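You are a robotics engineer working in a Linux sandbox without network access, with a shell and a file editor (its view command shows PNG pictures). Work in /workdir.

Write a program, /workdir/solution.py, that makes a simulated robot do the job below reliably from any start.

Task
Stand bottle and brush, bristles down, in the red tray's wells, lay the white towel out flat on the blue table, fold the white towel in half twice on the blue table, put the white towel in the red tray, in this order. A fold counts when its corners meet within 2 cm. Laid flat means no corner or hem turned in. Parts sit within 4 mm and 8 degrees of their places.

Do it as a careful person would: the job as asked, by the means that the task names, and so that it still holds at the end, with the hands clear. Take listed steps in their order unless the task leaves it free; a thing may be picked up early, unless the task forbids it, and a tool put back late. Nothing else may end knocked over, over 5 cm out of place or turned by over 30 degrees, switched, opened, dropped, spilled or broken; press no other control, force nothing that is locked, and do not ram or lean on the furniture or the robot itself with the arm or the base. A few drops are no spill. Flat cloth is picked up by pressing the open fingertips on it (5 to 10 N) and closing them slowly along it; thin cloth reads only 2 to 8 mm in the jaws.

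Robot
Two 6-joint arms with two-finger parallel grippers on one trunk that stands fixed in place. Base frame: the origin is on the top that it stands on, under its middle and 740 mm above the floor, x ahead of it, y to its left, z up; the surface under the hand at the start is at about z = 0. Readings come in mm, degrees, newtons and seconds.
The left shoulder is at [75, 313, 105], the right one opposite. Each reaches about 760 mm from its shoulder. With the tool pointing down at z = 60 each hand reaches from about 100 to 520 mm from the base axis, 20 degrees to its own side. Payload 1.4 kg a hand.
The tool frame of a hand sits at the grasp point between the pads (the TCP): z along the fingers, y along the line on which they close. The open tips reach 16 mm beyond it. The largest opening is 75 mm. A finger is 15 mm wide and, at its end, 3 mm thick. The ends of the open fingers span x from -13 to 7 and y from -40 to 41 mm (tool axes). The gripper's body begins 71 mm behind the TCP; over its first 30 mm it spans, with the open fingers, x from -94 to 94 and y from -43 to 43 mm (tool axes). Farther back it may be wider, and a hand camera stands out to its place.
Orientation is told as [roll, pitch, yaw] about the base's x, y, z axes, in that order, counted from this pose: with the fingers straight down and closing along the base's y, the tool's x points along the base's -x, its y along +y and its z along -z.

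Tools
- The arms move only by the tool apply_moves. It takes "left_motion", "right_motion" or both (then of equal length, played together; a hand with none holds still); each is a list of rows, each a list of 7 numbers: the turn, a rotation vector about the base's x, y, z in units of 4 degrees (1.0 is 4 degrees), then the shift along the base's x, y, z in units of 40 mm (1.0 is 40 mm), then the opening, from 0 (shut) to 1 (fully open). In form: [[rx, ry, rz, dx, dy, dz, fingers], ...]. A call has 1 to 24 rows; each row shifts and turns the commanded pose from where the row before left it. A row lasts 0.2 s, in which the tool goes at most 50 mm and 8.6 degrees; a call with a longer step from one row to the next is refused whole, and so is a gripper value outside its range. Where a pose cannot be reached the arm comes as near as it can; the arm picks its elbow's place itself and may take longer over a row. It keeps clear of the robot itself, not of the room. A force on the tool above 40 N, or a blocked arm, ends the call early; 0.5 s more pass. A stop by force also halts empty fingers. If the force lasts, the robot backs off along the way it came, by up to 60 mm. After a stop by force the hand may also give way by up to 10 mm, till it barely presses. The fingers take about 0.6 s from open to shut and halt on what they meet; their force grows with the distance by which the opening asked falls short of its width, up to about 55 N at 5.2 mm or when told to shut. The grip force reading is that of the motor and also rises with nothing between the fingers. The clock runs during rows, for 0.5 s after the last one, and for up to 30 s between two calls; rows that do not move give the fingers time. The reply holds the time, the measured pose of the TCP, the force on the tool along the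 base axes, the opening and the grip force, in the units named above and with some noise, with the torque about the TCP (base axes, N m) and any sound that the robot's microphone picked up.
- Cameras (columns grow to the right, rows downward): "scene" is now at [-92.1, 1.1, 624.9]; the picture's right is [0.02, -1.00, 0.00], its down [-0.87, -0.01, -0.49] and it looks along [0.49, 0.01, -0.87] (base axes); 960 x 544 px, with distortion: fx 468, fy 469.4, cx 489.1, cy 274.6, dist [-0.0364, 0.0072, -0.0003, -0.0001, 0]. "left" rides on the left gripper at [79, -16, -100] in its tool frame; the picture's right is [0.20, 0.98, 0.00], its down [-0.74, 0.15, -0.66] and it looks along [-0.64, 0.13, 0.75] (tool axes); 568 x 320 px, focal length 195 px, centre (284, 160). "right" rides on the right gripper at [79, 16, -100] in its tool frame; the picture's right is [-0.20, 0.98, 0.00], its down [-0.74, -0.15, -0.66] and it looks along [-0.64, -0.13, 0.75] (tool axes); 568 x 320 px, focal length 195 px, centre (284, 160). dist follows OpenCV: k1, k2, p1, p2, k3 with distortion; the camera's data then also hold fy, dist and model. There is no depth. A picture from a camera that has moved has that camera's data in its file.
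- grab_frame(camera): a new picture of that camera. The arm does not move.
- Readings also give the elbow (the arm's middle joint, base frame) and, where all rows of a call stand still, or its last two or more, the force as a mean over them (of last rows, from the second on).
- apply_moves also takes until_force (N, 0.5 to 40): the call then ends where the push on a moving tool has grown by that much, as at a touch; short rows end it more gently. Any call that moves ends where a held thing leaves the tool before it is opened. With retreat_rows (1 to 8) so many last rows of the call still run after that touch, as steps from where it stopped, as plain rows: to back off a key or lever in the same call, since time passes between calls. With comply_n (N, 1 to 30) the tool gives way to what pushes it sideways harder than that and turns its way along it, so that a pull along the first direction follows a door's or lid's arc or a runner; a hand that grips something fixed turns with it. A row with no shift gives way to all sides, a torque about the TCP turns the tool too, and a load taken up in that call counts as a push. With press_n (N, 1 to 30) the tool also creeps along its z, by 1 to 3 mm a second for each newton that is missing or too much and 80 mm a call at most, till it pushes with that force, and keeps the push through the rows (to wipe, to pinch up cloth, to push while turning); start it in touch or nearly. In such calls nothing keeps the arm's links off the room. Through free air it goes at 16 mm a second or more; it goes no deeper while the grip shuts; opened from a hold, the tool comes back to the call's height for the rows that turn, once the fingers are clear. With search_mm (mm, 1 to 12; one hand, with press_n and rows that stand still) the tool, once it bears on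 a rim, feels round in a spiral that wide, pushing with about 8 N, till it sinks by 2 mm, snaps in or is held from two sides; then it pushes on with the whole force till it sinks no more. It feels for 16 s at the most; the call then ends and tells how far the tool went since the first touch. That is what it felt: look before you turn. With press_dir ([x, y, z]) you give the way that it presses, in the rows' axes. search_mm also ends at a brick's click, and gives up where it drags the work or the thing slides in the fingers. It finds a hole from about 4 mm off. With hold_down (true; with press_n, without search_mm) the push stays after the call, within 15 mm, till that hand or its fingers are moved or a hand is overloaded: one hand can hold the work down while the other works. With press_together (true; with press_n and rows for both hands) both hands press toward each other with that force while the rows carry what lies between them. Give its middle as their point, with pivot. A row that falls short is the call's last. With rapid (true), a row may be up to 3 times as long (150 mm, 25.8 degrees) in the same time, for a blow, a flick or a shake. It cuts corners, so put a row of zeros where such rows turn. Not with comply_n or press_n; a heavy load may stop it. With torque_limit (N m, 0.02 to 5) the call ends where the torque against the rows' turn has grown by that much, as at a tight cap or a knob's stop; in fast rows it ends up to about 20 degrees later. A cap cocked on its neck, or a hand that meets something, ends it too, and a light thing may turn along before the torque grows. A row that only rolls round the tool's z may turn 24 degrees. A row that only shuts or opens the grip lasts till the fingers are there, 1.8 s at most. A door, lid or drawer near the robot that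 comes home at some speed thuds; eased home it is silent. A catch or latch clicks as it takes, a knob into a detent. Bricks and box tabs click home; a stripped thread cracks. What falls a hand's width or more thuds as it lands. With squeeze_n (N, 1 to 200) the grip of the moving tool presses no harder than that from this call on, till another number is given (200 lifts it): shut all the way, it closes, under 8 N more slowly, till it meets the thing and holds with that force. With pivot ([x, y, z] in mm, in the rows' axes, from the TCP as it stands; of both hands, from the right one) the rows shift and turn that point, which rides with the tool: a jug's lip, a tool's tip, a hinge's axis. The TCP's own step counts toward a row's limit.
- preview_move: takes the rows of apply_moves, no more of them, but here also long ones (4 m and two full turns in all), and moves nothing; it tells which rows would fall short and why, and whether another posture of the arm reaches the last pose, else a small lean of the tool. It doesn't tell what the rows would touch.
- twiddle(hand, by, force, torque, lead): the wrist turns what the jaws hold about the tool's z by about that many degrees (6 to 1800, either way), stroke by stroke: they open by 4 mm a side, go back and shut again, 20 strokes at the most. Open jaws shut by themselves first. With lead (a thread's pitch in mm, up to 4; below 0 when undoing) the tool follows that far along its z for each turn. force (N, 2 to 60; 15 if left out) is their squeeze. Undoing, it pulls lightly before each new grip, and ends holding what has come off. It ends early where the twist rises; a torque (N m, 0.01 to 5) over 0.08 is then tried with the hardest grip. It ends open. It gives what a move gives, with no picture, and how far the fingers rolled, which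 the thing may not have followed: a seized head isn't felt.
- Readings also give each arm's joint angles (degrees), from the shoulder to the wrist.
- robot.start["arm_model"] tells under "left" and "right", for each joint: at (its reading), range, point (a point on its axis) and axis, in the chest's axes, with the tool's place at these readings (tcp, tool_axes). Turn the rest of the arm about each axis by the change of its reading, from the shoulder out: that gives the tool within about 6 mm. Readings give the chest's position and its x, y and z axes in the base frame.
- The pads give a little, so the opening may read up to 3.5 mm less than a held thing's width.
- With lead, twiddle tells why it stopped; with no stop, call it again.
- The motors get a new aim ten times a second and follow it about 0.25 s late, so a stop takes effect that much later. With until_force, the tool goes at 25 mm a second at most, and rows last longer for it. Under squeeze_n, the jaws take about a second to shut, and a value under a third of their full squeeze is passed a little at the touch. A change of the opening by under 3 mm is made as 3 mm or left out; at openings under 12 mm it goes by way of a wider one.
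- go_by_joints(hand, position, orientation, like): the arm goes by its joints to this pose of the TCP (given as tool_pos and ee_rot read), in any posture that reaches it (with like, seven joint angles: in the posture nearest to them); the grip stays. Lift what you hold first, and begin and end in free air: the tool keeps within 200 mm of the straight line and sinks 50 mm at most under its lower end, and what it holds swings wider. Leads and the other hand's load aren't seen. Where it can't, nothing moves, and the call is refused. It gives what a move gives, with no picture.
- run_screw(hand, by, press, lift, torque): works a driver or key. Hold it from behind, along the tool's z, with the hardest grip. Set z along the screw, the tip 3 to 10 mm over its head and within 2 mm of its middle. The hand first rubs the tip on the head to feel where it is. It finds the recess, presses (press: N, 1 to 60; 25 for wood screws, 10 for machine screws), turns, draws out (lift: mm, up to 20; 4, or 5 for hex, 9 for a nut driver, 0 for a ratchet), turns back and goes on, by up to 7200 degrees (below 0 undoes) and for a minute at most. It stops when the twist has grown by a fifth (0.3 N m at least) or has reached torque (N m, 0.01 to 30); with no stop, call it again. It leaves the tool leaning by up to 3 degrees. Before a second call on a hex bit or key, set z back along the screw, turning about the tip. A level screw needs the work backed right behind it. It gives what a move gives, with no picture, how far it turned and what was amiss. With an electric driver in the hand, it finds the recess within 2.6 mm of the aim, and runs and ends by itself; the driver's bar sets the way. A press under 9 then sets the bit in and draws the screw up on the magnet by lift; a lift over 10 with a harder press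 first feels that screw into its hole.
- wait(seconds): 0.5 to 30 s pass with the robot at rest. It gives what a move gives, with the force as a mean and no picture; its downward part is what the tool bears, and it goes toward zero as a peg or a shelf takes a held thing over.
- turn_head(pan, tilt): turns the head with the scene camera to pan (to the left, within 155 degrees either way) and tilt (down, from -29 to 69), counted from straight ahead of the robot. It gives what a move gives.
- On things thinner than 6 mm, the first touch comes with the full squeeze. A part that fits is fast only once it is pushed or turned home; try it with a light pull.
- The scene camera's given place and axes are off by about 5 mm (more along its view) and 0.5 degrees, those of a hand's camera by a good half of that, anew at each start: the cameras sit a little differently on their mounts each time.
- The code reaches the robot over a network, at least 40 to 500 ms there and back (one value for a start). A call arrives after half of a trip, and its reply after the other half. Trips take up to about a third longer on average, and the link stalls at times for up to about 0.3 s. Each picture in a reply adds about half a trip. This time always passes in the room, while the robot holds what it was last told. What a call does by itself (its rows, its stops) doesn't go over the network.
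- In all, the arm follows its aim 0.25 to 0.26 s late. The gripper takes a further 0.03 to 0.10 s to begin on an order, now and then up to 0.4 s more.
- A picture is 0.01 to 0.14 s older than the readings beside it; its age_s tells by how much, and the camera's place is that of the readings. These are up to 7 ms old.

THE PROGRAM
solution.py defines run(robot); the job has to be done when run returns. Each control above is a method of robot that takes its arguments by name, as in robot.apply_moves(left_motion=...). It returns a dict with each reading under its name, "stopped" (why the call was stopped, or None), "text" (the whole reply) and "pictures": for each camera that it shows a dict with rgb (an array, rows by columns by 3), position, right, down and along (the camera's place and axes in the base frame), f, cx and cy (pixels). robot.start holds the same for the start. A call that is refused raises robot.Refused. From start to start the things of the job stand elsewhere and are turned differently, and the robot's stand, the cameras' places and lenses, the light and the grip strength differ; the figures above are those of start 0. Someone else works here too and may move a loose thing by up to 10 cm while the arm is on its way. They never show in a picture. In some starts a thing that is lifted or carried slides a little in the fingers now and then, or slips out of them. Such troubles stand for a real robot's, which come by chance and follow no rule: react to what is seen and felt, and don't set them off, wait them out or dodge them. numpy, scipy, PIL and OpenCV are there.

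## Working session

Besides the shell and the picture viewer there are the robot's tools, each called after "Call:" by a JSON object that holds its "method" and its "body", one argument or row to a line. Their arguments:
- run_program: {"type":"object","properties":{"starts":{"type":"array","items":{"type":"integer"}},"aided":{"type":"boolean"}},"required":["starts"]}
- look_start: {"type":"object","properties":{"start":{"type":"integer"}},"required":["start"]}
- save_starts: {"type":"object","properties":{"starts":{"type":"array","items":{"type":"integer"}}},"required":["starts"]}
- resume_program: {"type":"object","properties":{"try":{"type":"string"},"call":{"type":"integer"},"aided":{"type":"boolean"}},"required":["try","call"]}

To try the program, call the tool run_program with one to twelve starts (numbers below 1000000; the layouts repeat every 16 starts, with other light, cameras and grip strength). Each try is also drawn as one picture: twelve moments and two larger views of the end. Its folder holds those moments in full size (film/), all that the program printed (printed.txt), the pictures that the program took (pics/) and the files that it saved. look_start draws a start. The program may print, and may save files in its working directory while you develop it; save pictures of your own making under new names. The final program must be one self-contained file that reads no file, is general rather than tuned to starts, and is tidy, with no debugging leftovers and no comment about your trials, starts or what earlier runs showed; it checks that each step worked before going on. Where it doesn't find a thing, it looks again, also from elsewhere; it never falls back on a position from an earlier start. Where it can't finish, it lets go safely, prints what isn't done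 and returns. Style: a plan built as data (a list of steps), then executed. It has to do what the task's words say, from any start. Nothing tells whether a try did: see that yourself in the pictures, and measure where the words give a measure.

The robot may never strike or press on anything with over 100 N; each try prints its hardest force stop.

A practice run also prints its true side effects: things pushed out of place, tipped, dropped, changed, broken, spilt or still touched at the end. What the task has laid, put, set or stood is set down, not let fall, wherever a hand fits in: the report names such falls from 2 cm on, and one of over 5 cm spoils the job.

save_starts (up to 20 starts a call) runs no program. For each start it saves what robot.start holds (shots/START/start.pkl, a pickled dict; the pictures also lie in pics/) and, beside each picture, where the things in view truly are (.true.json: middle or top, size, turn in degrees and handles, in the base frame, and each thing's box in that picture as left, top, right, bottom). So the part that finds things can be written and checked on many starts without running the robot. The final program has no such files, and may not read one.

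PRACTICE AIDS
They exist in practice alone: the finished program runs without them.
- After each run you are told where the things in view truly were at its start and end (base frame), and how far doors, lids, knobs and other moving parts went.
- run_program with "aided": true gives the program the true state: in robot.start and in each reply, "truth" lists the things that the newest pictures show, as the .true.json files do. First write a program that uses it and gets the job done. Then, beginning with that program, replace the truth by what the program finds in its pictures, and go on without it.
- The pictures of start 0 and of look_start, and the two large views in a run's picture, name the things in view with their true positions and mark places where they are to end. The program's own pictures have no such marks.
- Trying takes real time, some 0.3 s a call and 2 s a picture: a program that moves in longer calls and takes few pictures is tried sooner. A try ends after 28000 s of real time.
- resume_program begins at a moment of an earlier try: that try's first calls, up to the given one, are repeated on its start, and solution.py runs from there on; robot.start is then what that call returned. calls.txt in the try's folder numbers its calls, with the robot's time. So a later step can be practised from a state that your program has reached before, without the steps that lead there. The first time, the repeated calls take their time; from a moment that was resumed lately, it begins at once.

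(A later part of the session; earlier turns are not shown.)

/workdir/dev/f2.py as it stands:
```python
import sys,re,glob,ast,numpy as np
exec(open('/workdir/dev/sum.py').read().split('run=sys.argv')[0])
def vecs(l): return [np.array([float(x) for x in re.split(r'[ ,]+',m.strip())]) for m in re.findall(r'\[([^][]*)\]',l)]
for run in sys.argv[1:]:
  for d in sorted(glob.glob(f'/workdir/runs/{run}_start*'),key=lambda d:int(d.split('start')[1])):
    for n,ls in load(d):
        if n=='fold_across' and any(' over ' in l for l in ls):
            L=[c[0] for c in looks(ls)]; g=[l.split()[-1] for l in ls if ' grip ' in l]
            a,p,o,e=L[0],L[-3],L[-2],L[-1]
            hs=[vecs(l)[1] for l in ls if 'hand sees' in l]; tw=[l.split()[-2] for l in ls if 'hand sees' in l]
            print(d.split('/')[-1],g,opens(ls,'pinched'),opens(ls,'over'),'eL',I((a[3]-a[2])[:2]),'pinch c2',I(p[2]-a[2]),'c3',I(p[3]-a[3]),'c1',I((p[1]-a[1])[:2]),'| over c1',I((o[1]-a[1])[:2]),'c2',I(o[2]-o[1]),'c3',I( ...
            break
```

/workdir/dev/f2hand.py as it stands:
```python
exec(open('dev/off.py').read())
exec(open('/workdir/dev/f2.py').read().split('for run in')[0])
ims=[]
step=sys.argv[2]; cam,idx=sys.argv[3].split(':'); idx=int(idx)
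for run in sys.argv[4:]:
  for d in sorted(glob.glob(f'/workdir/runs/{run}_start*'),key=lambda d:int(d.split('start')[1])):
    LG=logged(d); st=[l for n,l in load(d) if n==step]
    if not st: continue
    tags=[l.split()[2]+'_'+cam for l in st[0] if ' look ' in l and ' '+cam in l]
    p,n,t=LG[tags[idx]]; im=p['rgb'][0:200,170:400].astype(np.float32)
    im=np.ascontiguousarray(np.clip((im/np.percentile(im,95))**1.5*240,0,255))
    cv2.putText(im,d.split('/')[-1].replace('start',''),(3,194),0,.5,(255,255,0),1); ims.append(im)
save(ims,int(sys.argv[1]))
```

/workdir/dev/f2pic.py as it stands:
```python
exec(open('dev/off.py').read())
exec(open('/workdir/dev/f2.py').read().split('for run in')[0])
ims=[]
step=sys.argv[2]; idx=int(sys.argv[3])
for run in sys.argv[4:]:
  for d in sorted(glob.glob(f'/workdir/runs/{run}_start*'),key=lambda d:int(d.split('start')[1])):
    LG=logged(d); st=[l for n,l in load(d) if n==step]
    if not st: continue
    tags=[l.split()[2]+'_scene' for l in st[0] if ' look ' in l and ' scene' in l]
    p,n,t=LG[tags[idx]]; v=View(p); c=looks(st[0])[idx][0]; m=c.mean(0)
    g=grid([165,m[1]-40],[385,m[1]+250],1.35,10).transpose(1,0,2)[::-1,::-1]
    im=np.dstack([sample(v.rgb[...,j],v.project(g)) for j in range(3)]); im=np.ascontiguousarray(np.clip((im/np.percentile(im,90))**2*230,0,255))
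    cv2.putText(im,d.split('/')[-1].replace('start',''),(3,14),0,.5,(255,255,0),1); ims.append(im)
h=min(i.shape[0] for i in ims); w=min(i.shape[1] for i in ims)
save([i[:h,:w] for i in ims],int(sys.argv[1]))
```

```bash
cd /workdir; python3 dev/sum.py 047 f1 | cut -c1-20,45-; python3 dev/sum.py 047 f2 | sed 's/check failed: lay the towel out flat/CF/g'; python3 dev/f2pic.py 6 fold_across -1 047
```

```text
 96 F1 o2.3/2.3 over L(5,-9,15) R(4,-2,17) bot L1,-1 R0,-1 lean 13,-11| 
 99 F1 o2.2/2.2 over> L(-4,-13,15) R(1,-5,14) bot L-1,0 R1,-1 lean 18,-14| 
101 F1 o1.9/2.2 over> L(-14,-7,10) R(-3,-2,11) bot L0,0 R-1,1 lean 17,-18| 
103 F1 o2.2/2.3 over> L(5,-10,14) R(3,-5,14) bot L0,0 R-1,1 lean 30,-25| 
104 F1 o1.3/2.3 overL(-2,-5,11) R(0,0,10) bot L1,0 R1,-1 lean 24,-23| 
106 F1 o2.2/2.2 over> L(0,-9,13) R(-3,-1,13) bot L-1,0 R0,0 lean 11,-10| 
107 F1 o2.5/0.9 over(5,-10,12) R(-1,1,6) bot L0,0 R0,1 lean 22,-21| 
109 F1 o2.2/2.2 overL(12,-16,12) R(-4,-1,6) bot L-6,0 R-1,0 lean 19,-12| 
110 F1 o2.3/2.5 over> L(2,-10,12) R(1,-7,11) bot L0,-1 R1,-1 lean 11,-10| 
111 
120 F1 o2.2/2.2 over L(3,-9,16) R(3,-4,13) bot L0,0 R4,1 lean 25,-21| 
127 F1 o2.2/2.2 over=> L(1,-17,10) R(-10,-3,13) bot L-1,0 R-1,0 lean 7,-4| 
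 96 D L(5,-9) R(3,-2) c2 329,-14 c1 319,-435| g1 b22.5 b25.0 bNone F2 o4.2 c0(6,-3) c2(-10,-19) c3(-6,-30) S31| stand the bottle in its well: the bottle was stopped on its way; check failed: stand the bottle in its well; check failed: fold the towel in half again; lay the towel out flat: the towel's second corner could not be taken; CF; lay the towel out flat: the towel's sec
 99 D L(-5,-13) R(0,-5) c2 350,-16 c1 324,-437| g0 b10.0 b8.0 F2 o4.0 c0(0,-5) c2(-16,-5) c3(-19,-18) S26| ST o c0(0,-5) c2(-16,-5) c3(-19,-18) S26 c1 338,-420,3| t135 ST o8.0 c0(-1,-4) c2(-2,-2) c3(-11,-14) S18 c1 328,79,7| put the towel in the tray: the fingers have not come down to the table; check failed: put the towel in the tray
101 D L(-16,-7) R(-4,-2) c2 341,-73 c1 326,-491| g0 b11.0 b10.0 b7.5 F2 o4.1 c0(-3,-1) c2(-3,-3) c3(-19,-16) S25| t135 ST o8.9 c0(-4,-1) c2(8,-2) c3(-11,-12) S21 c1 330,27,7| 
103 D L(5,-9) R(3,-4) c2 340,-119 c1 322,-540| g0 b18.0 b23.0 b16.0 bNone F2 o4.1 c0(4,-4) c2(4,-4) c3(9,-16) S18| t135 ST o8.8 c0(1,-7) c2(12,-4) c3(15,-11) S19 c1 328,-13,7| 
104 D L(-2,-5) R(0,0) c2 340,-118 c1 320,-539| g1 b17.0 b13.5 b13.0 b12.5 F2 o4.3 c0(1,0) c2(-4,6) c3(-8,-7) S14| t135 ST o9.0 c0(0,-1) c2(3,9) c3(0,-2) S11 c1 323,-17,7| CF
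106 D L(-2,-9) R(-4,0) c2 339,-13 c1 330,-434| g0 b10.5 b9.0 F2 o4.2 c0(-6,-2) c2(-25,-9) c3(-32,-34) S47| t135 ST o7.8 c0(-3,2) c2(-13,-8) c3(-9,-23) S26 c1 339,80,7| 
107 D L(6,-10) R(0,2) c2 331,-71 c1 321,-493| g1 b18.5 b15.0 b15.5 b16.0 F2 o6.2 c0(0,1) c2(-12,-19) c3(-4,-29) S30| CF; check failed: fold the towel in half again; lay the towel out flat: the towel's second corner could not be taken; lay the towel out flat: an arm was stopped on its way; CF; lay the towel out flat: an arm was stopped on its way; 
109 D L(11,-15) R(-5,-1) c2 329,-18 c1 331,-439| g1 b8.5 F2 o6.2 c0(-6,-2) c2(-27,-10) c3(-15,-17) S29| CF; check failed: fold the towel in half again; lay the towel out flat: the towel's second corner could not be taken; CF; lay the towel out flat: the towel's second corner could not be taken; lay the towel out flat: the towel is not
110 D L(0,-10) R(1,-7) c2 350,32 c1 331,-387| g0 b13.5 b15.0 b15.0 b12.5 F2 o4.2 c0(2,-7) c2(-3,-8) c3(-5,-21) S22| t120 ST o7.8 c0(0,-9) c2(3,-14) c3(2,-20) S20 c1 317,135,7| CF; CF; CF; CF; CF; CF; CF
111 stand the brush in its well: the brush does not go into its well; check failed: stand the brush in its well; stand the brush in its well: the brush is not to be seen; check failed: stand the brush in its well; stand the brush in its well: the brush is not to be seen; check failed: stand the brush in
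120 D L(2,-8) R(3,-5) c2 330,-112 c1 321,-531| g0 b12.5 b9.5 b8.5 F2 o4.7 c0(4,-5) c2(-2,0) c3(-1,-12) S12| t120 ST o8.6 c0(4,-6) c2(4,-3) c3(9,-11) S14 c1 334,-8,7| 
127 D L(0,-17) R(-11,-4) c2 338,82 c1 331,-338| g1 b10.5 b9.0 F2 o4.5 c0(-9,-4) c2(-4,-15) c3(0,-15) S16| t135 ST o8.0 c0(-11,-7) c2(3,-14) c3(1,-11) S16 c1 333,184,7| CF
```

```bash
cd /workdir && python3 dev/f2pic.py 6 fold_across -1 047 && cp /tmp/a.png /tmp/b.png && python3 dev/f2hand.py 6 fold_across right:3 047 && python3 -c "
import cv2,numpy as np
a=cv2.imread('/tmp/b.png'); b=cv2.imread('/tmp/a.png'); w=max(a.shape[1],b.shape[1])
cv2.imwrite('/tmp/c.png',np.vstack([np.pad(i,((0,0),(0,w-i.shape[1]),(0,0))) for i in (a,b)]))"; grep -E " seat brush| sunk|quarter|CUT|trouble|look .*left" runs/047_start111/notes.txt | sed -n '9,48p' | cut -c1-120
```

```text
  61.7 look 009 left  [499.0, 307.0, 53.0] yaw 177.0 tilt 0
  67.0 look 010 left  [500.0, 309.0, 53.0] yaw 177.0 tilt 1
  67.0 quarter [1.37, 0.98]
  72.1 look 011 left  [316.0, 422.0, 94.0] yaw -91.0 tilt 3
  72.1 seat brush 0 False 39.3 [ -7.1  13.9 -11.5] [5.8 1.5 0. ] 1.5
  76.7 look 012 left  [310.0, 430.0, 82.0] yaw -90.0 tilt 3
  76.7 seat brush 1 False 27.7 [0.6 1.  0.1] [1.1 0.4 0. ] 0.2
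  86.0 sunk [ 0.  -6.9 -7. ]
  86.0 look 013 left  [312.0, 432.0, 76.0] yaw -90.0 tilt 3
  86.0 seat brush 2 True 21.6 [-2.9  0.6  4. ] [0.8 0.9 0. ] 0.9
  94.9 sunk [ 0.  -1.9]
  94.9 look 014 left  [309.0, 432.0, 76.0] yaw -90.0 tilt 3
  94.9 seat brush 3 True 21.8 [0.7 0.3 4. ] [0.7 0.9 0. ] 0.6
 106.0 sunk [ 0.  -3.4 -3.5]
 106.0 look 015 left  [310.0, 433.0, 76.0] yaw -90.0 tilt 3
 106.0 seat brush 4 True 21.7 [-0.6 -1.   4. ] [0.5 1.  0. ] 0.8
 117.0 sunk [ 0.  -2.8 -2.9]
 117.0 look 016 left  [309.0, 433.0, 76.0] yaw -90.0 tilt 3
 117.0 seat brush 5 True 22.0 [ 0.6 -0.9  4. ] [0.3 0.7 0. ] 0.6
 128.2 sunk [ 0.  -2.8 -2.9]
 128.2 look 017 left  [310.0, 432.0, 76.0] yaw -90.0 tilt 4
 128.2 seat brush 6 True 21.8 [-0.5 -0.1  4. ] [0.4 0.6 0. ] 0.8
 139.4 sunk [ 0.  -2.6 -2.6]
 139.4 look 018 left  [310.0, 432.0, 76.0] yaw -90.0 tilt 4
 139.4 seat brush 7 True 21.9 [-0.2  0.1  4. ] [0.1 0.6 0. ] 0.8
 150.6 sunk [ 0.  -2.9 -3.2]
 150.6 look 019 left  [310.0, 432.0, 76.0] yaw -90.0 tilt 4
 150.6 seat brush 8 True 21.7 [-0.5  0.   4. ] [-0.2  0.8  0. ] 0.8
 161.8 sunk [ 0. -3. -3.]
 161.8 look 020 left  [311.0, 433.0, 76.0] yaw -90.0 tilt 4
 161.8 seat brush 9 True 21.7 [-0.8 -0.5  4. ] [-0.1  0.4  0. ] 1.4
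 173.1 sunk [ 0.  -3.6 -3.8]
 173.1 look 021 left  [310.0, 432.0, 76.0] yaw -90.0 tilt 4
 173.1 seat brush 10 True 21.9 [-0.  -0.2  4. ] [-0.6  0.8  0. ] 1.2
 184.2 sunk [ 0.  -2.4 -2.4]
 184.2 look 022 left  [310.0, 432.0, 76.0] yaw -91.0 tilt 4
 184.2 seat brush 11 True 21.9 [ 0.2 -0.4  4. ] [-0.7  0.5  0. ] 1.2
 195.6 sunk [ 0.  -3.5 -3.7]
 195.6 trouble L [310.9, 429.0, 111.3] [2.2, -26.3, 92.0] F[1.8, -0.8, 8.8] o19.5 g30.2 R [28.7, -759.1, 190.8] [-0.1, -
 197.6 CUT L [310.8, 429.4, 110.5] [0.2, -27.5, 92.6] F[-1.6, 0.4, 0.9] o19.5 g29.5 stopped in row 3 (left hand): the fo
```

```bash
cd /workdir && wc -l src/*.py && cat src/i_cloth.py
```

```text
  130 src/a_geom.py
  130 src/b_rig.py
   68 src/c_view.py
  118 src/d_shapes.py
   76 src/e_find.py
   50 src/f_cell.py
  222 src/g_parts.py
  147 src/h_towel.py
  417 src/i_cloth.py
   62 src/z_plan.py
 1420 total
# ---------------------------------------------------------------- handling the towel

# The opening to begin with, the inner fingertip's depth from the hem, the fingers' tilt toward the cloth, the push,
# and how well the hand's picture has to agree with the towel's outline.
Pinch = namedtuple("Pinch", "gap depth tilt force agreement")
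FINE_PINCH, FIRM_PINCH = Pinch(32, 17, 17, 4, 0.72), Pinch(34, 18, 12, 5, 0.72)
MIDDLING_PINCH, DEEP_PINCH = Pinch(42, 27, 9, 5, 0.68), Pinch(50, 34, 10, 7, 0.5)
INWARD = {"left": -1, "right": 1}


def lowest_tip(rotation, gap):
    """How far the lower fingertip lies under the tool's point."""
    return abs(rotation[2, 1]) * gap / 2 - rotation[2] @ BETWEEN_TIPS


def tool_pose(hand, tips, rotation):
    """The pose that has the fingertips at a point, with the rotation or as near to it as the arm allows."""
    rotation = within_reach(hand, tips - rotation @ BETWEEN_TIPS + 8 * UP, rotation)
    return tips - rotation @ BETWEEN_TIPS, rotation


def touch_down(rig, hand, force):
    rig.nudge({hand: UP * (lowest_tip(rig.rotation(hand), rig.gap[hand]) + 5 - rig.position(hand)[2])},
              pace=6, until_force=12)
    rig.press([hand], force)
    if rig.position(hand)[2] - lowest_tip(rig.rotation(hand), rig.gap[hand]) > 26:
        raise Trouble("the fingers have not come down to the table")


def still_holding(rig, hands):
    if any(rig.opening(hand) < 0.7 for hand in hands):
        raise Trouble("the towel is not in the fingers")


def pinch(cell, hand, towel, spot, aside, inward, yaw, style, hover=30.0, trust=(40, 40), error=0.0):
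    """Pinch up the hem at aside from a spot of the outline; gives what seen_by_hand made of that spot.

    The spot is moved by the error already known, then by the hand's own sighting: by trust at most, along the hem
    and across it.
    """
    rig, spot = cell.rig, spot + error
    place = at_height(spot + aside + inward * style.depth / 2, hover + 25)
    outward = level(place - ARM_FOOT[hand])

    def pose(spot, twist):
        rotation = leaned(hand, place + 12 * outward, pointing(facing(yaw + twist), inward, style.tilt),
                          outward - min(outward @ inward, 0) * inward)
        if rotation is None:
            raise Trouble("the towel is out of reach")
        inner_tip = rotation @ (BETWEEN_TIPS + [0, np.sign(rotation[:, 1] @ inward) * style.gap / 2, 0])
        return at_height(spot + aside + inward * style.depth - turn(-UP * twist) @ inner_tip,
                         hover + lowest_tip(rotation, style.gap)), rotation

    rig.travel({hand: pose(spot, 0)}, gap=style.gap)
    rig.settle({hand: pose(spot, 0)[0]}, 4.0)
    if all(rig.gap.values()):
        still_there(cell, towel)
    seen, twist = seen_by_hand(cell, hand, towel.moved(error), spot, style.agreement)
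    spot = spot + sum(way * np.clip((seen - spot) @ way, -most, most) for way, most in zip((left_of(inward), inward), trust))
    rig.go(hand, *pose(spot, twist), pace=20)
    rig.settle({hand: pose(spot, twist)[0]}, 1.5)
    touch_down(rig, hand, style.force)
    SHOW('pressed', [hand])
    count, still = int(style.gap / 8), (0 * UP, 0 * UP)
    closing = [(0 * UP, inward * 0.45 * style.gap / count, style.gap * (1 - row / count)) for row in range(1, count + 1)]
    rig.play({hand: [(*still, style.gap)] * 2 + closing + [(*still, 0)] * 3},
             press_n=style.force, press_dir=[0, 0, -1], squeeze_n=200)
    rig.fingers([hand], 0)
    rig.lift_off([hand])
    SHOW('pinched', [hand])
    still_holding(rig, [hand])
    return spot, twist


def carry(rig, paths, pace):
    if not rig.move(paths, pace=pace):
        raise Trouble("a hand was stopped while it carried the towel")
    still_holding(rig, paths)


def slide(cell, towel, spots, ways):
    """Press on the cloth at a spot for each hand and slide it along the table."""
    rig, hovers = cell.rig, {}
    for hand, yaw in zip(HANDS, (-120, -45)):
        farther = max(spots[hand], spots[hand] + ways[hand], key=lambda spot: span(spot - ARM_FOOT[hand]))
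        hovers[hand] = tool_pose(hand, spots[hand] + 40 * UP, tool_pose(hand, farther + 40 * UP, facing(yaw))[1])
    rig.travel(hovers, gap=16)
    rig.settle({hand: hovers[hand][0] for hand in HANDS}, 4.0)
    still_there(cell, towel)
    for hand in HANDS:
        rig.nudge({hand: UP * (12 - rig.fingertips(hand)[2])}, pace=6, until_force=12)
    rig.press(HANDS, 5)
    SHOW('slide')
    rig.nudge(ways, pace=12, press_n=5, press_dir=[0, 0, -1])
    SHOW('slid'); NOTE('ways', *ways.values())
    rig.lift_off(HANDS)
    rig.shift(HANDS, 40 * UP, pace=20)


def towel_lane(cell, margin=23):
    """The y of the towel's left and right end where it lies between the tray and the blue table's right edge."""
    right = cell.table[0, 1] + margin
    return {"left": right + TOWEL_LENGTH, "right": right}


def nearest_hem(y, spare=0.0):
    """The least x at which the right hand can still work at a hem, with so much room to spare."""
    return max(172.0 + spare, ARM_FOOT["right"][0] + np.sqrt(max((150 + spare) ** 2 - (y - ARM_FOOT["right"][1]) ** 2, 0)))


# ---------------------------------------------------------------- laying it flat

def take_long_edge(cell, towel):
    """Pull the towel's left edge straight by its far corner, then take its near corner too."""
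    rig = cell.rig
    corner, _, back = towel.corner(heading(45))
    pinch(cell, "right", towel, corner, 40 * back, left_of(back), bearing(-back), DEEP_PINCH, hover=40, trust=(10, 10))
    start = rig.position("right")
    pulled = np.array([615.0, min(start[1], -110.0), 60.0])
    trailing = towel.corner(heading(140))[0]
    trailing = pulled + min(span(trailing - pulled), 385) * level(trailing - pulled)
    edge = -np.degrees(np.arcsin(np.clip((trailing[1] + 220) / 350, 0.5, 0.75)))
    swung = at_height(trailing + 350 * heading(edge), 70)
    carry(rig, {"right": [(start + 25 * UP, rig.rotation("right")), (pulled, facing(0)), (swung, facing(-30))]}, 15)

    for _ in range(5):
        towel = survey_towel(cell, ["left"])
        corner, _, short_edge = towel.corner(heading(edge + 140))
        crowding = corner[1] + 45 - cell.in_tray([0, -165, 0])[1]
        if crowding > 0:
            carry(rig, {"right": [(rig.position("right") + heading(-62) * (1.6 * crowding + 15), facing(-30))]}, 15)
            continue
        try:
            pinch(cell, "left", towel, corner, 14 * left_of(short_edge), short_edge, bearing(short_edge) + 90, DEEP_PINCH)
            return
        except Trouble:
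            rig.withdraw(["left"])
    raise Trouble("the towel's second corner could not be taken")


def take_near_corners(cell, towel, ahead, styles):
    """Pinch both near corners with the first style that holds; gives where each hand saw its corner, and its twist."""
    sightings = {}
    for hand, aside in zip(HANDS, (-13, 17)):
        for style in styles:
            try:
                sightings[hand] = pinch(cell, hand, towel, towel.near[hand], aside * left_of(ahead), ahead,
                                        bearing(ahead) - 90, style)
                break
            except Trouble:
                if cell.rig.gap[hand] or style is styles[-1]:
                    raise
                cell.rig.withdraw([hand])
    return sightings


def lay_towel(cell, margins, lag):
    """Hang the towel up by the held edge and lay it down away from the robot, the left hand behind by lag.

    The loose hem is first dragged a little way, which pulls it out where it has landed tucked under.
    """
    rig, lane = cell.rig, towel_lane(cell)
    rows = {hand: lane[hand] + INWARD[hand] * margins[hand] for hand in HANDS}
    nearest = next(x for x in range(185, 300, 5)
                   if leaned("right", np.array([x, rows["right"], 325]), facing(-90)) is not None)
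    hung = {"left": np.array([nearest - lag, rows["left"], 325]), "right": np.array([nearest, rows["right"], 325])}

    held = {hand: rig.position(hand) for hand in HANDS}
    yaws = {hand: yaw_of(rig.rotation(hand)) for hand in HANDS}
    first, last = (points["right"] - points["left"] for points in (held, hung))
    centre, goal = held["left"] + first / 2, np.array([340, hung["left"][1] + last[1] / 2, 325])
    paths = {hand: [] for hand in HANDS}
    for share in np.arange(1, 9) / 8:
        half = heading(bearing(first) * (1 - share) + bearing(last) * share) \
            * (span(first) * (1 - share) + span(last) * share) / 2
        point = centre + (goal - centre) * [share, share, share ** 0.6]
        for hand in HANDS:
            paths[hand].append((point + INWARD[hand] * half, facing(yaws[hand] * (1 - share) - 90 * share)))
    carry(rig, paths, 25)

    cell.look('scene')
    stations = (60, 330), (0, 325), (5, 288), (45, 271), (103, 256), (148, 216), (203, 153), (256, 88), (296, 48), (328, 35)
    carry(rig, {hand: [(at_height(hung[hand] + [x, 0, 0], z), facing(-90)) for x, z in stations] for hand in HANDS}, 19)
    SHOW('laid')
    rig.fingers(HANDS, 45, rows=2)
    rig.shift(HANDS, [22, 0, 5], 70 * UP, pace=14)


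def smooth_towel(cell, towel):
    """Draw the towel square and taut by two corners."""
    lane, nearest = towel_lane(cell), min(corner[0] for corner in towel.near.values())
    least = nearest_hem(lane["right"], 16)
    if nearest > least + 8:
        corners, outward, x = towel.near, -towel.ahead, max(min(nearest - 35, 220), least)
    else:
        corners, outward = towel.far, towel.ahead
        x = min(max(max(corner[0] for corner in towel.far.values()) + 20, least + TOWEL_WIDTH + 10), 535)
    slide(cell, towel, {hand: corners[hand] - 30 * outward + 32 * INWARD[hand] * towel.left for hand in HANDS},
          {hand: np.array([x, lane[hand] - 4 * INWARD[hand], 0]) - corners[hand] for hand in HANDS})


def flatten_towel(cell):
    """Spread a crumpled towel; smooth one that is laid out, or turn it over where smoothing is not enough."""
    towel = survey_towel(cell)
    spread, before, cell.towel_was = towel.area / TOWEL_LENGTH / TOWEL_WIDTH, cell.towel_was, None
    if spread < 0.78 or towel.lengths().min() < 0.8 * TOWEL_LENGTH:
        take_long_edge(cell, towel)
        lay_towel(cell, {"left": 18, "right": 36}, 55 if cell.rig.opening("left") > 3.9 else 12)
        cell.towel_was = "laid"
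    elif before == "smoothed" and not towel.is_flat() or before == "laid" and spread < 0.93:
        take_near_corners(cell, towel, towel.ahead, (MIDDLING_PINCH, DEEP_PINCH))
        lay_towel(cell, {"left": 12, "right": 12}, 5)
        cell.towel_was = "laid"
    else:
        smooth_towel(cell, towel)
        cell.towel_was = "smoothed"


def towel_lies_flat(cell):
    """Flat, all on the blue table, and with room for a hand at both near corners."""
    towel = survey_towel(cell)
    NOTE('flat', towel.lengths(), towel.depths(), towel.is_flat(), round(towel.area / TOWEL_LENGTH / TOWEL_WIDTH, 3))
    return towel.is_flat() and over_table(towel.outline, cell.table, 3).all() and abs(bearing(towel.ahead)) < 5 \
        and towel.near["left"][1] < cell.in_tray([0, -165, 0])[1] - 18 \
        and towel.near["right"][0] > nearest_hem(towel.near["right"][1], 6)


# ---------------------------------------------------------------- folding and stowing it

def fold_away(cell):
    """First fold: both hands lay the near corners on the far ones.

    They stop short by the lip that unrolls from the fingers. The upper layer is laid a little to the right,
    for it comes out longer on the inside of the second fold.
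    """
    rig, towel = cell.rig, survey_towel(cell)
    ahead = level(sum(towel.far.values()) - sum(towel.near.values()))
    inward = {hand: INWARD[hand] * left_of(ahead) for hand in HANDS}
    offsets = {"left": 27 * inward["left"] - 12 * ahead, "right": 11 * inward["right"] - 9 * ahead}
    room = min(towel.near["right"][0] - nearest_hem(towel.near["right"][1]), towel.near["left"][0] - 160)
    pull = -ahead * np.clip(room, 8, 85)
    starts, far, twists = {}, {}, {}
    for hand, (near, twists[hand]) in take_near_corners(cell, towel, ahead, (FINE_PINCH, FIRM_PINCH, MIDDLING_PINCH)).items():
        starts[hand] = near + (offsets[hand] @ inward[hand]) * inward[hand] + pull
        far[hand] = towel.far[hand] + near - towel.near[hand] + pull
        NOTE('held', hand, rig.fingertips(hand) - near)
    cell.look('scene')

    def pose(hand, share, z):
        tips = at_height(starts[hand] + share * (far[hand] + offsets[hand] - starts[hand]), z)
        position, rotation = tool_pose(hand, tips, facing(bearing(ahead) - 90 + twists[hand]))
        return position + UP * share * sag(rotation), rotation

    def arc(*stations):
        return {hand: [pose(hand, *station) for station in stations] for hand in HANDS}

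    def sight():
        """Follow the far corners; gives by how much they were missed."""
        before = dict(far)
        far.update({hand: corner_seen(cell, hand, far[hand], ahead, inward[hand]) for hand in HANDS})
        return max((far[hand] - before[hand]) @ ahead for hand in HANDS)

    def close_in(share, z):
        carry(rig, arc((share, z)), 10)
        rig.settle({hand: pose(hand, share, z)[0] for hand in HANDS}, 2.0)

    carry(rig, arc((0.0, 16)), 8)
    SHOW('pulled'); cell.look('scene')
    carry(rig, arc((0.08, 45), (0.28, 88), (0.5, 103), (0.7, 84), (0.8, 58), (0.86, 44)), 16)
    sight()
    close_in(0.965, 30)
    sight()
    close_in(1.0, 20)
    if sight() > 5:
        NOTE('chase')
        carry(rig, arc((1.0, 36)), 10)
        close_in(1.0, 20)
    SHOW('over'); NOTE('tips', rig.fingertips('left'), rig.fingertips('right')); cell.look('left'); cell.look('right'); cell.look('scene')
    rig.play({hand: [(0 * UP, 4 * ahead, gap) for gap in (14, 28)] for hand in HANDS})
    rig.shift(HANDS, 14 * ahead + 6 * UP, 70 * UP, pace=12)


def folded_to(cell, length, depth):
    towel = survey_towel(cell)
    NOTE('size', towel.lengths(), towel.depths())
    return towel.measures(length, depth)


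def draw_strip(cell):
    """Slide the folded strip in line with the tray, with room for a hand between them."""
    towel, lane = survey_towel(cell), towel_lane(cell, 18)
    length, back = towel.lengths().mean(), towel.depths().mean() / 2 - 38
    ends = {hand: (towel.near[hand] + towel.far[hand]) / 2 for hand in HANDS}
    goals = {hand: np.array([cell.tray[0][0] - 3, lane["right"] + length * (hand == "left"), 0]) for hand in HANDS}
    along = level(ends["left"] - ends["right"])
    spots = {hand: ends[hand] + 60 * INWARD[hand] * along + back * left_of(along) for hand in HANDS}
    slide(cell, towel, spots, {hand: goals[hand] + [-back, 60 * INWARD[hand], 0] - spots[hand] for hand in HANDS})


def strip_in_line(cell):
    towel = survey_towel(cell)
    ends = {hand: (towel.near[hand] + towel.far[hand]) / 2 for hand in HANDS}
    NOTE('in line', *ends.values())
    return towel.measures(TOWEL_LENGTH, TOWEL_WIDTH / 2) and all(abs(end[0] - cell.tray[0][0]) < 24 for end in ends.values()) \
        and ends["left"][1] < cell.in_tray([0, -165, 0])[1] - 36 and over_table(towel.outline, cell.table, 0).all()


def fold_across(cell):
    """Second fold: the right hand lays the strip's left end on its right end, crease on crease."""
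    rig, towel = cell.rig, survey_towel(cell)
    across = level(towel.far["right"] + towel.near["right"] - towel.far["left"] - towel.near["left"])
    ahead, grip = left_of(across), 80
    marks, middles = {}, {}
    for hand, outward in (("left", -across), ("right", across)):
        crease = towel.edge(towel.near[hand] + 40 * ahead - 35 * outward, -ahead)
        marks[hand], middles[hand] = (towel.edge(crease + depth * ahead, outward) for depth in (20, grip))

    def pose(tips, twist, tilt, lean=0.0):
        return tool_pose("right", tips, pointing(pointing(facing(bearing(ahead) + twist), ahead, lean), -across, tilt))

    def sight(end, tilt):
        rig.travel({"right": pose(marks[end] + 10 * ahead + 42 * UP, 0, tilt)}, gap=MIDDLING_PINCH.gap)
        seen, twist = seen_by_hand(cell, "right", towel, marks[end])
        return seen + turn(-UP * twist) @ (middles[end] - marks[end]) - middles[end], twist

    error, last_twist = sight("right", 40)
    target = middles["right"] + error
    error = sight("left", -MIDDLING_PINCH.tilt)[0]
    source, twist = pinch(cell, "right", towel, middles["left"], 0 * UP, across, bearing(ahead), MIDDLING_PINCH,
                          hover=34, trust=(0, 20), error=error)
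    start, lean = rig.fingertips("right"), max(np.degrees(np.arcsin(rig.rotation("right")[:, 2] @ ahead)) - 3, 0)
    NOTE('held', start - source); cell.look('scene'); hi = VAR[0] // 2 % 2; NOTE('grip', hi)

    def arc(*stations):
        return {"right": [pose(at_height(start + share * (target + (0.6 * lean - 4) * ahead - start), z),
                               twist + share * (last_twist - 7 - twist), tilt, lean) for share, z, tilt in stations]}

    carry(rig, arc((0.08, 66, -8), (0.28, 148, 0), (0.5, 186 + 10 * hi, 15), (0.7, 170 + 10 * hi, 30), (0.86, 122 + 8 * hi, 40), (0.94, 72 + 8 * hi, 40)), 16)
    SHOW('short', ['right']); cell.look('scene'); cell.look('right')
    target = target - 12 * across
    for attempt in range(4):
        carry(rig, arc((1.0, 26, 40)), 10)
        rig.settle({"right": arc((1.0, 26, 40))["right"][0][0]}, 2.0)
        beyond = end_beyond_fingers(cell, across)
        step = 16 * (attempt == 0) if beyond is None else beyond - 7
        NOTE('beyond', beyond)
        if abs(step) < 2.5:
            break
        target = target + across * step
    SHOW('over', ['right']); NOTE('tips', rig.fingertips('right'), target); cell.look('right'); cell.look('scene')
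    rig.fingers(["right"], 22, rows=2)
    rig.shift(["right"], 25 * across + 15 * UP, 10 * across + 55 * UP, pace=12)


def scoop_crease(cell, towel, crease):
    """Slide the left hand's lower finger under the packet's crease and close on all its layers."""
    rig, inward, gap = cell.rig, -towel.left, 54
    rotation = pointing(facing(bearing(towel.ahead)), inward, 63)
    hover = crease - 25 * inward + 25 * UP - rotation @ (BETWEEN_TIPS + [0, gap / 2, 0])
    rig.travel({"left": (hover, rotation)}, gap=gap)
    rig.settle({"left": hover}, 2.5)
    still_there(cell, towel)
    touch_down(rig, "left", 4)
    rig.lift_off(["left"], 2)
    rig.nudge({"left": 22 * inward}, pace=7.5)
    rig.press(["left"], 2, rows=4)
    rig.nudge({"left": 15 * inward + 2 * UP}, pace=5)
    SHOW('under', ['left'])
    rig.play({"left": [(0 * UP, -1.2 * UP * (20 < opening < 46), opening) for opening in (*range(gap - 4, 20, -4), 14, 7, 0, 0)]})


def nip_crease(cell, crease):
    """Take the packet's crease from above, as is needed where it lies by or in the tray."""
    rig = cell.rig
    if cell.from_tray(crease)[1] > 70:
        raise Trouble("no hand fits between the towel and the wells")
    rig.travel({"left": tool_pose("left", crease + cell.tray_shift + [0, -10, 80], facing(0))}, gap=44)
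    rig.nudge({"left": -55 * UP}, pace=6, until_force=12)
    rig.press(["left"], 5, rows=10)
    rig.fingers(["left"], 0, rows=7, press_n=5, press_dir=[0, 0, -1])
    rig.fingers(["left"], 0, rows=2)


def stow_towel(cell):
    """Take the packet by its crease and draw it over the rim into the tray, until its open end is inside too."""
    rig, towel = cell.rig, survey_towel(cell)
    crease = towel.edge((sum(towel.near.values()) + sum(towel.far.values())) / 4, towel.left)
    if cell.from_tray(crease)[1] < -320:
        scoop_crease(cell, towel, crease)
    else:
        nip_crease(cell, crease)
    rig.lift_off(["left"])
    SHOW('crease', ['left'])
    still_holding(rig, ["left"])

    def poses(*stations):
        return [(cell.in_tray([0, y, z]) + cell.tray_shift, pointing(facing(0), heading(-90), tilt))
                for y, z, tilt in stations if y > min(cell.from_tray(crease)[1], 10)]

    lifted = rig.position("left") + [0, 25, 28], pointing(rig.rotation("left"), heading(90), 13)
    top = (135, 120)[VAR[0] % 2]; NOTE('top', top)
    carry(rig, {"left": [lifted] + poses((-250, top - 50, 35), (-180, top - 10, 30), (-80, top, 30))}, 14)
    carry(rig, {"left": poses((-20, 0.8 * top, 30), (20, 0.3 * top + 35, 15), (42, 46, 0))}, 14)
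    more = np.clip(-136 - packet_end(cell), 0, 40)
    NOTE('more', more)
    carry(rig, {"left": poses((42 + more, 46, -0.6 * more))}, 10)
    SHOW('stowed', ['left']); cell.look('scene')
    rig.fingers(["left"], 36)
    rig.shift(["left"], [0, -10 - more, 90], pace=15)


def towel_in_tray(cell):
    outline = cell.from_tray(survey_towel(cell).outline)
    NOTE('in tray', outline.min(0), outline.max(0))
    return bool(np.all((outline[:, :2] > [-110, -163]) & (outline[:, :2] < [130, 112])))
```

```bash
cd /workdir && cat src/z_plan.py src/f_cell.py dev/mk.sh dev/dbg2.py dev/p4.py
```

```text
# ---------------------------------------------------------------- the plan

# A step that builds on the one before is tried again only while that one's result still holds.
Step = namedtuple("Step", "name act worked tries builds_on_last")
PLAN = [
    Step("stand the bottle in its well",
         lambda cell: stand_part(cell, "bottle"), lambda cell: part_stands(cell, "bottle"), 5, False),
    Step("stand the brush in its well",
         lambda cell: stand_part(cell, "brush"), lambda cell: part_stands(cell, "brush"), 5, False),
    Step("lay the towel out flat", flatten_towel, towel_lies_flat, 12, False),
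    Step("fold the towel in half",
         fold_away, lambda cell: folded_to(cell, TOWEL_LENGTH, TOWEL_WIDTH / 2), 4, True),
    Step("draw the folded towel in line with the tray", draw_strip, strip_in_line, 5, True),
    Step("fold the towel in half again",
         fold_across, lambda cell: folded_to(cell, TOWEL_LENGTH / 2, TOWEL_WIDTH / 2), 4, True),
    Step("put the towel in the tray", stow_towel, towel_in_tray, 3, False),
]


def let_go(cell):
    """Set down whatever the hands hold, and take them away."""
    rig = cell.rig
    for hand in HANDS:
        if rig.gap[hand] == 0 and rig.opening(hand) > 0.7:
            rig.go(hand, at_height(rig.position(hand), 40), pace=10, until_force=12)
    rig.withdraw(HANDS)


def attempt(cell, step):
    try:
        NOTE('STEP', step.act.__name__); _WATCH[0] = step.name.split()[2] if 'stand' in step.name else 'towel'
        step.act(cell)
    except (Trouble, cell.robot.Refused) as trouble:
        print(f"{step.name}: {trouble}"); SHOW('trouble')
        with suppress(Trouble, cell.robot.Refused):
            let_go(cell)


def holds(cell, step):
    try:
        return step.worked(cell)
    except (Trouble, cell.robot.Refused) as trouble:
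        print(f"{step.name}: {trouble}")
        return False


def run(robot):
    cell, index, tries_left = Cell(robot), 0, [step.tries for step in PLAN]
    while index < len(PLAN) and tries_left[index]:
        tries_left[index] -= 1
        attempt(cell, PLAN[index])
        if holds(cell, PLAN[index]):
            index += 1
        else:
            print('check failed:', PLAN[index].name)
            while PLAN[index].builds_on_last and not holds(cell, PLAN[index - 1]):
                index -= 1
    if index < len(PLAN):
        print("Not done:", "; ".join(step.name for step in PLAN[index:]))
    NOTE('STEP end'); cell.look('scene')
# ---------------------------------------------------------------- the workplace

class Cell:
    """The robot with its cameras, and what it has last seen of the table and the tray."""

    def __init__(self, robot):
        self.robot, self.rig = robot, Rig(robot)
        self.camera_offsets = {hand: camera_offset(View(robot.start["pictures"][hand]), self.rig.position(hand),
                                                   self.rig.rotation(hand), self.rig.opening(hand)) for hand in HANDS}
        self.table = self.tray = None
        self.head = None
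        self.towel_was = None
        self.tray_shift = np.zeros(3)

    def look(self, camera):
        picture = self.robot.grab_frame(camera=camera)["pictures"][camera]
        return View(picture, self.rig.rotation(camera) @ self.camera_offsets[camera] if camera in HANDS else 0.0)

    def park(self, hands=HANDS):
        """Swing the arms out to the sides, where they hide nothing."""
        goals = {hand: (ARM_FOOT[hand] + radius * heading(angle) + 190 * UP, facing(angle))
                 for hand, radius, angle in (("left", 350, 92), ("right", 460, -94)) if hand in hands}
        goals = {hand: goal for hand, goal in goals.items() if span(goal[0] - self.rig.position(hand)) > 30}
        if goals:
            self.rig.travel(goals)

    def survey(self, finder, name, park=True):
        """What finder makes of the scene camera's picture; the head turns elsewhere while it finds nothing."""
        if park:
            self.park()
        for head in ((0, 55), (25, 45), (-25, 45), (0, 66)):
            if head != self.head:
                self.robot.turn_head(pan=head[0], tilt=head[1])
                self.head = head
            view = self.look("scene")
            if self.table is None:
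                self.table = find_table(view)
            self.tray = find_tray(view) or self.tray
            found = finder(view) if self.table is not None and self.tray else None
            if found is not None:
                return found
        raise Trouble(f"the {name} is not to be seen")

    def in_tray(self, point):
        return self.tray[0] + self.tray[1] @ point

    def from_tray(self, points):
        return (points - self.tray[0]) @ self.tray[1]


#!/bin/bash
cd /workdir; cat src/[a-z]_*.py dev/dbg2.py dev/$1.py > solution.py; python3 -m pyflakes solution.py 2>/dev/null | head; python3 -c "import ast;ast.parse(open('solution.py').read())"; date

# ---- development hooks
import pickle as _pk, builtins as _bi
np.set_printoptions(suppress=True, precision=1, linewidth=200)
_LOG=[]; _F=[None]; _RIG=[None]
def NOTE(*a):
    if _F[0] is None: _F[0]=open('notes.txt','w')
    _bi.print(f"{_RIG[0].now['clock']:6.1f}",*a,file=_F[0],flush=True)
def SHOW(tag,hs=HANDS):
    n=_RIG[0].now
    NOTE(tag,*[f"{h[0].upper()} {n[h+'_tool_pos']} {n[h+'_ee_rot']} F{n[h+'_contact_force']} o{n[h+'_opening']} g{n[h+'_finger_force']}" for h in hs],(n['stopped'] or '')[:60],*[v for k,v in n.items() if 'reach' in k])
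def _look(self,camera):
    r=self.robot.grab_frame(camera=camera); p=r['pictures'][camera]
    t=r.get('truth'); t=t if isinstance(t,list) or t is None else t['things']
    tag=f'{len(_LOG):03d}'
    cv2.imwrite(f'{tag}_{camera}.png',p['rgb'][:,:,::-1])
    q={k:v for k,v in p.items() if k!='rgb'}
    if camera in HANDS: q['position']=np.array(q['position'])+self.rig.rotation(camera) @ self.camera_offsets[camera]
    _LOG.append((tag,camera,q,{k:v for k,v in self.rig.now.items() if k not in('pictures','text')},t))
    _pk.dump(_LOG,open('log.pkl','wb'))
    self.truth=t; o=''
    for x in t or []:
        if 'towel' in x['name'] and _WATCH[0]=='towel': o+=f" {np.array(x['own_corners']).astype(int).tolist()} top {x['top_z']} open {x['lies_open']}"
        elif _WATCH[0] in x['name']: o+=f" {x['centre']} yaw {x.get('yaw')} tilt {x.get('tilt')}"
    NOTE('look',tag,camera,o)
    return View(dict(q,rgb=p['rgb']))
_WATCH=['bottle']
Cell.look=_look
_init=Rig.__init__
VAR=[0]
def _init2(self,robot): _init(self,robot); _RIG[0]=self; VAR[0]=int(np.asarray(robot.start['pictures']['scene']['rgb'],np.int64).sum()%997 if 'scene' in robot.start.get('pictures',{}) else 0)
Rig.__init__=_init2
_play=Rig.play
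def _play2(self,steps,**k):
    ok=_play(self,steps,**k)
    if not ok: SHOW('CUT',list(steps))
    return ok
Rig.play=_play2
```

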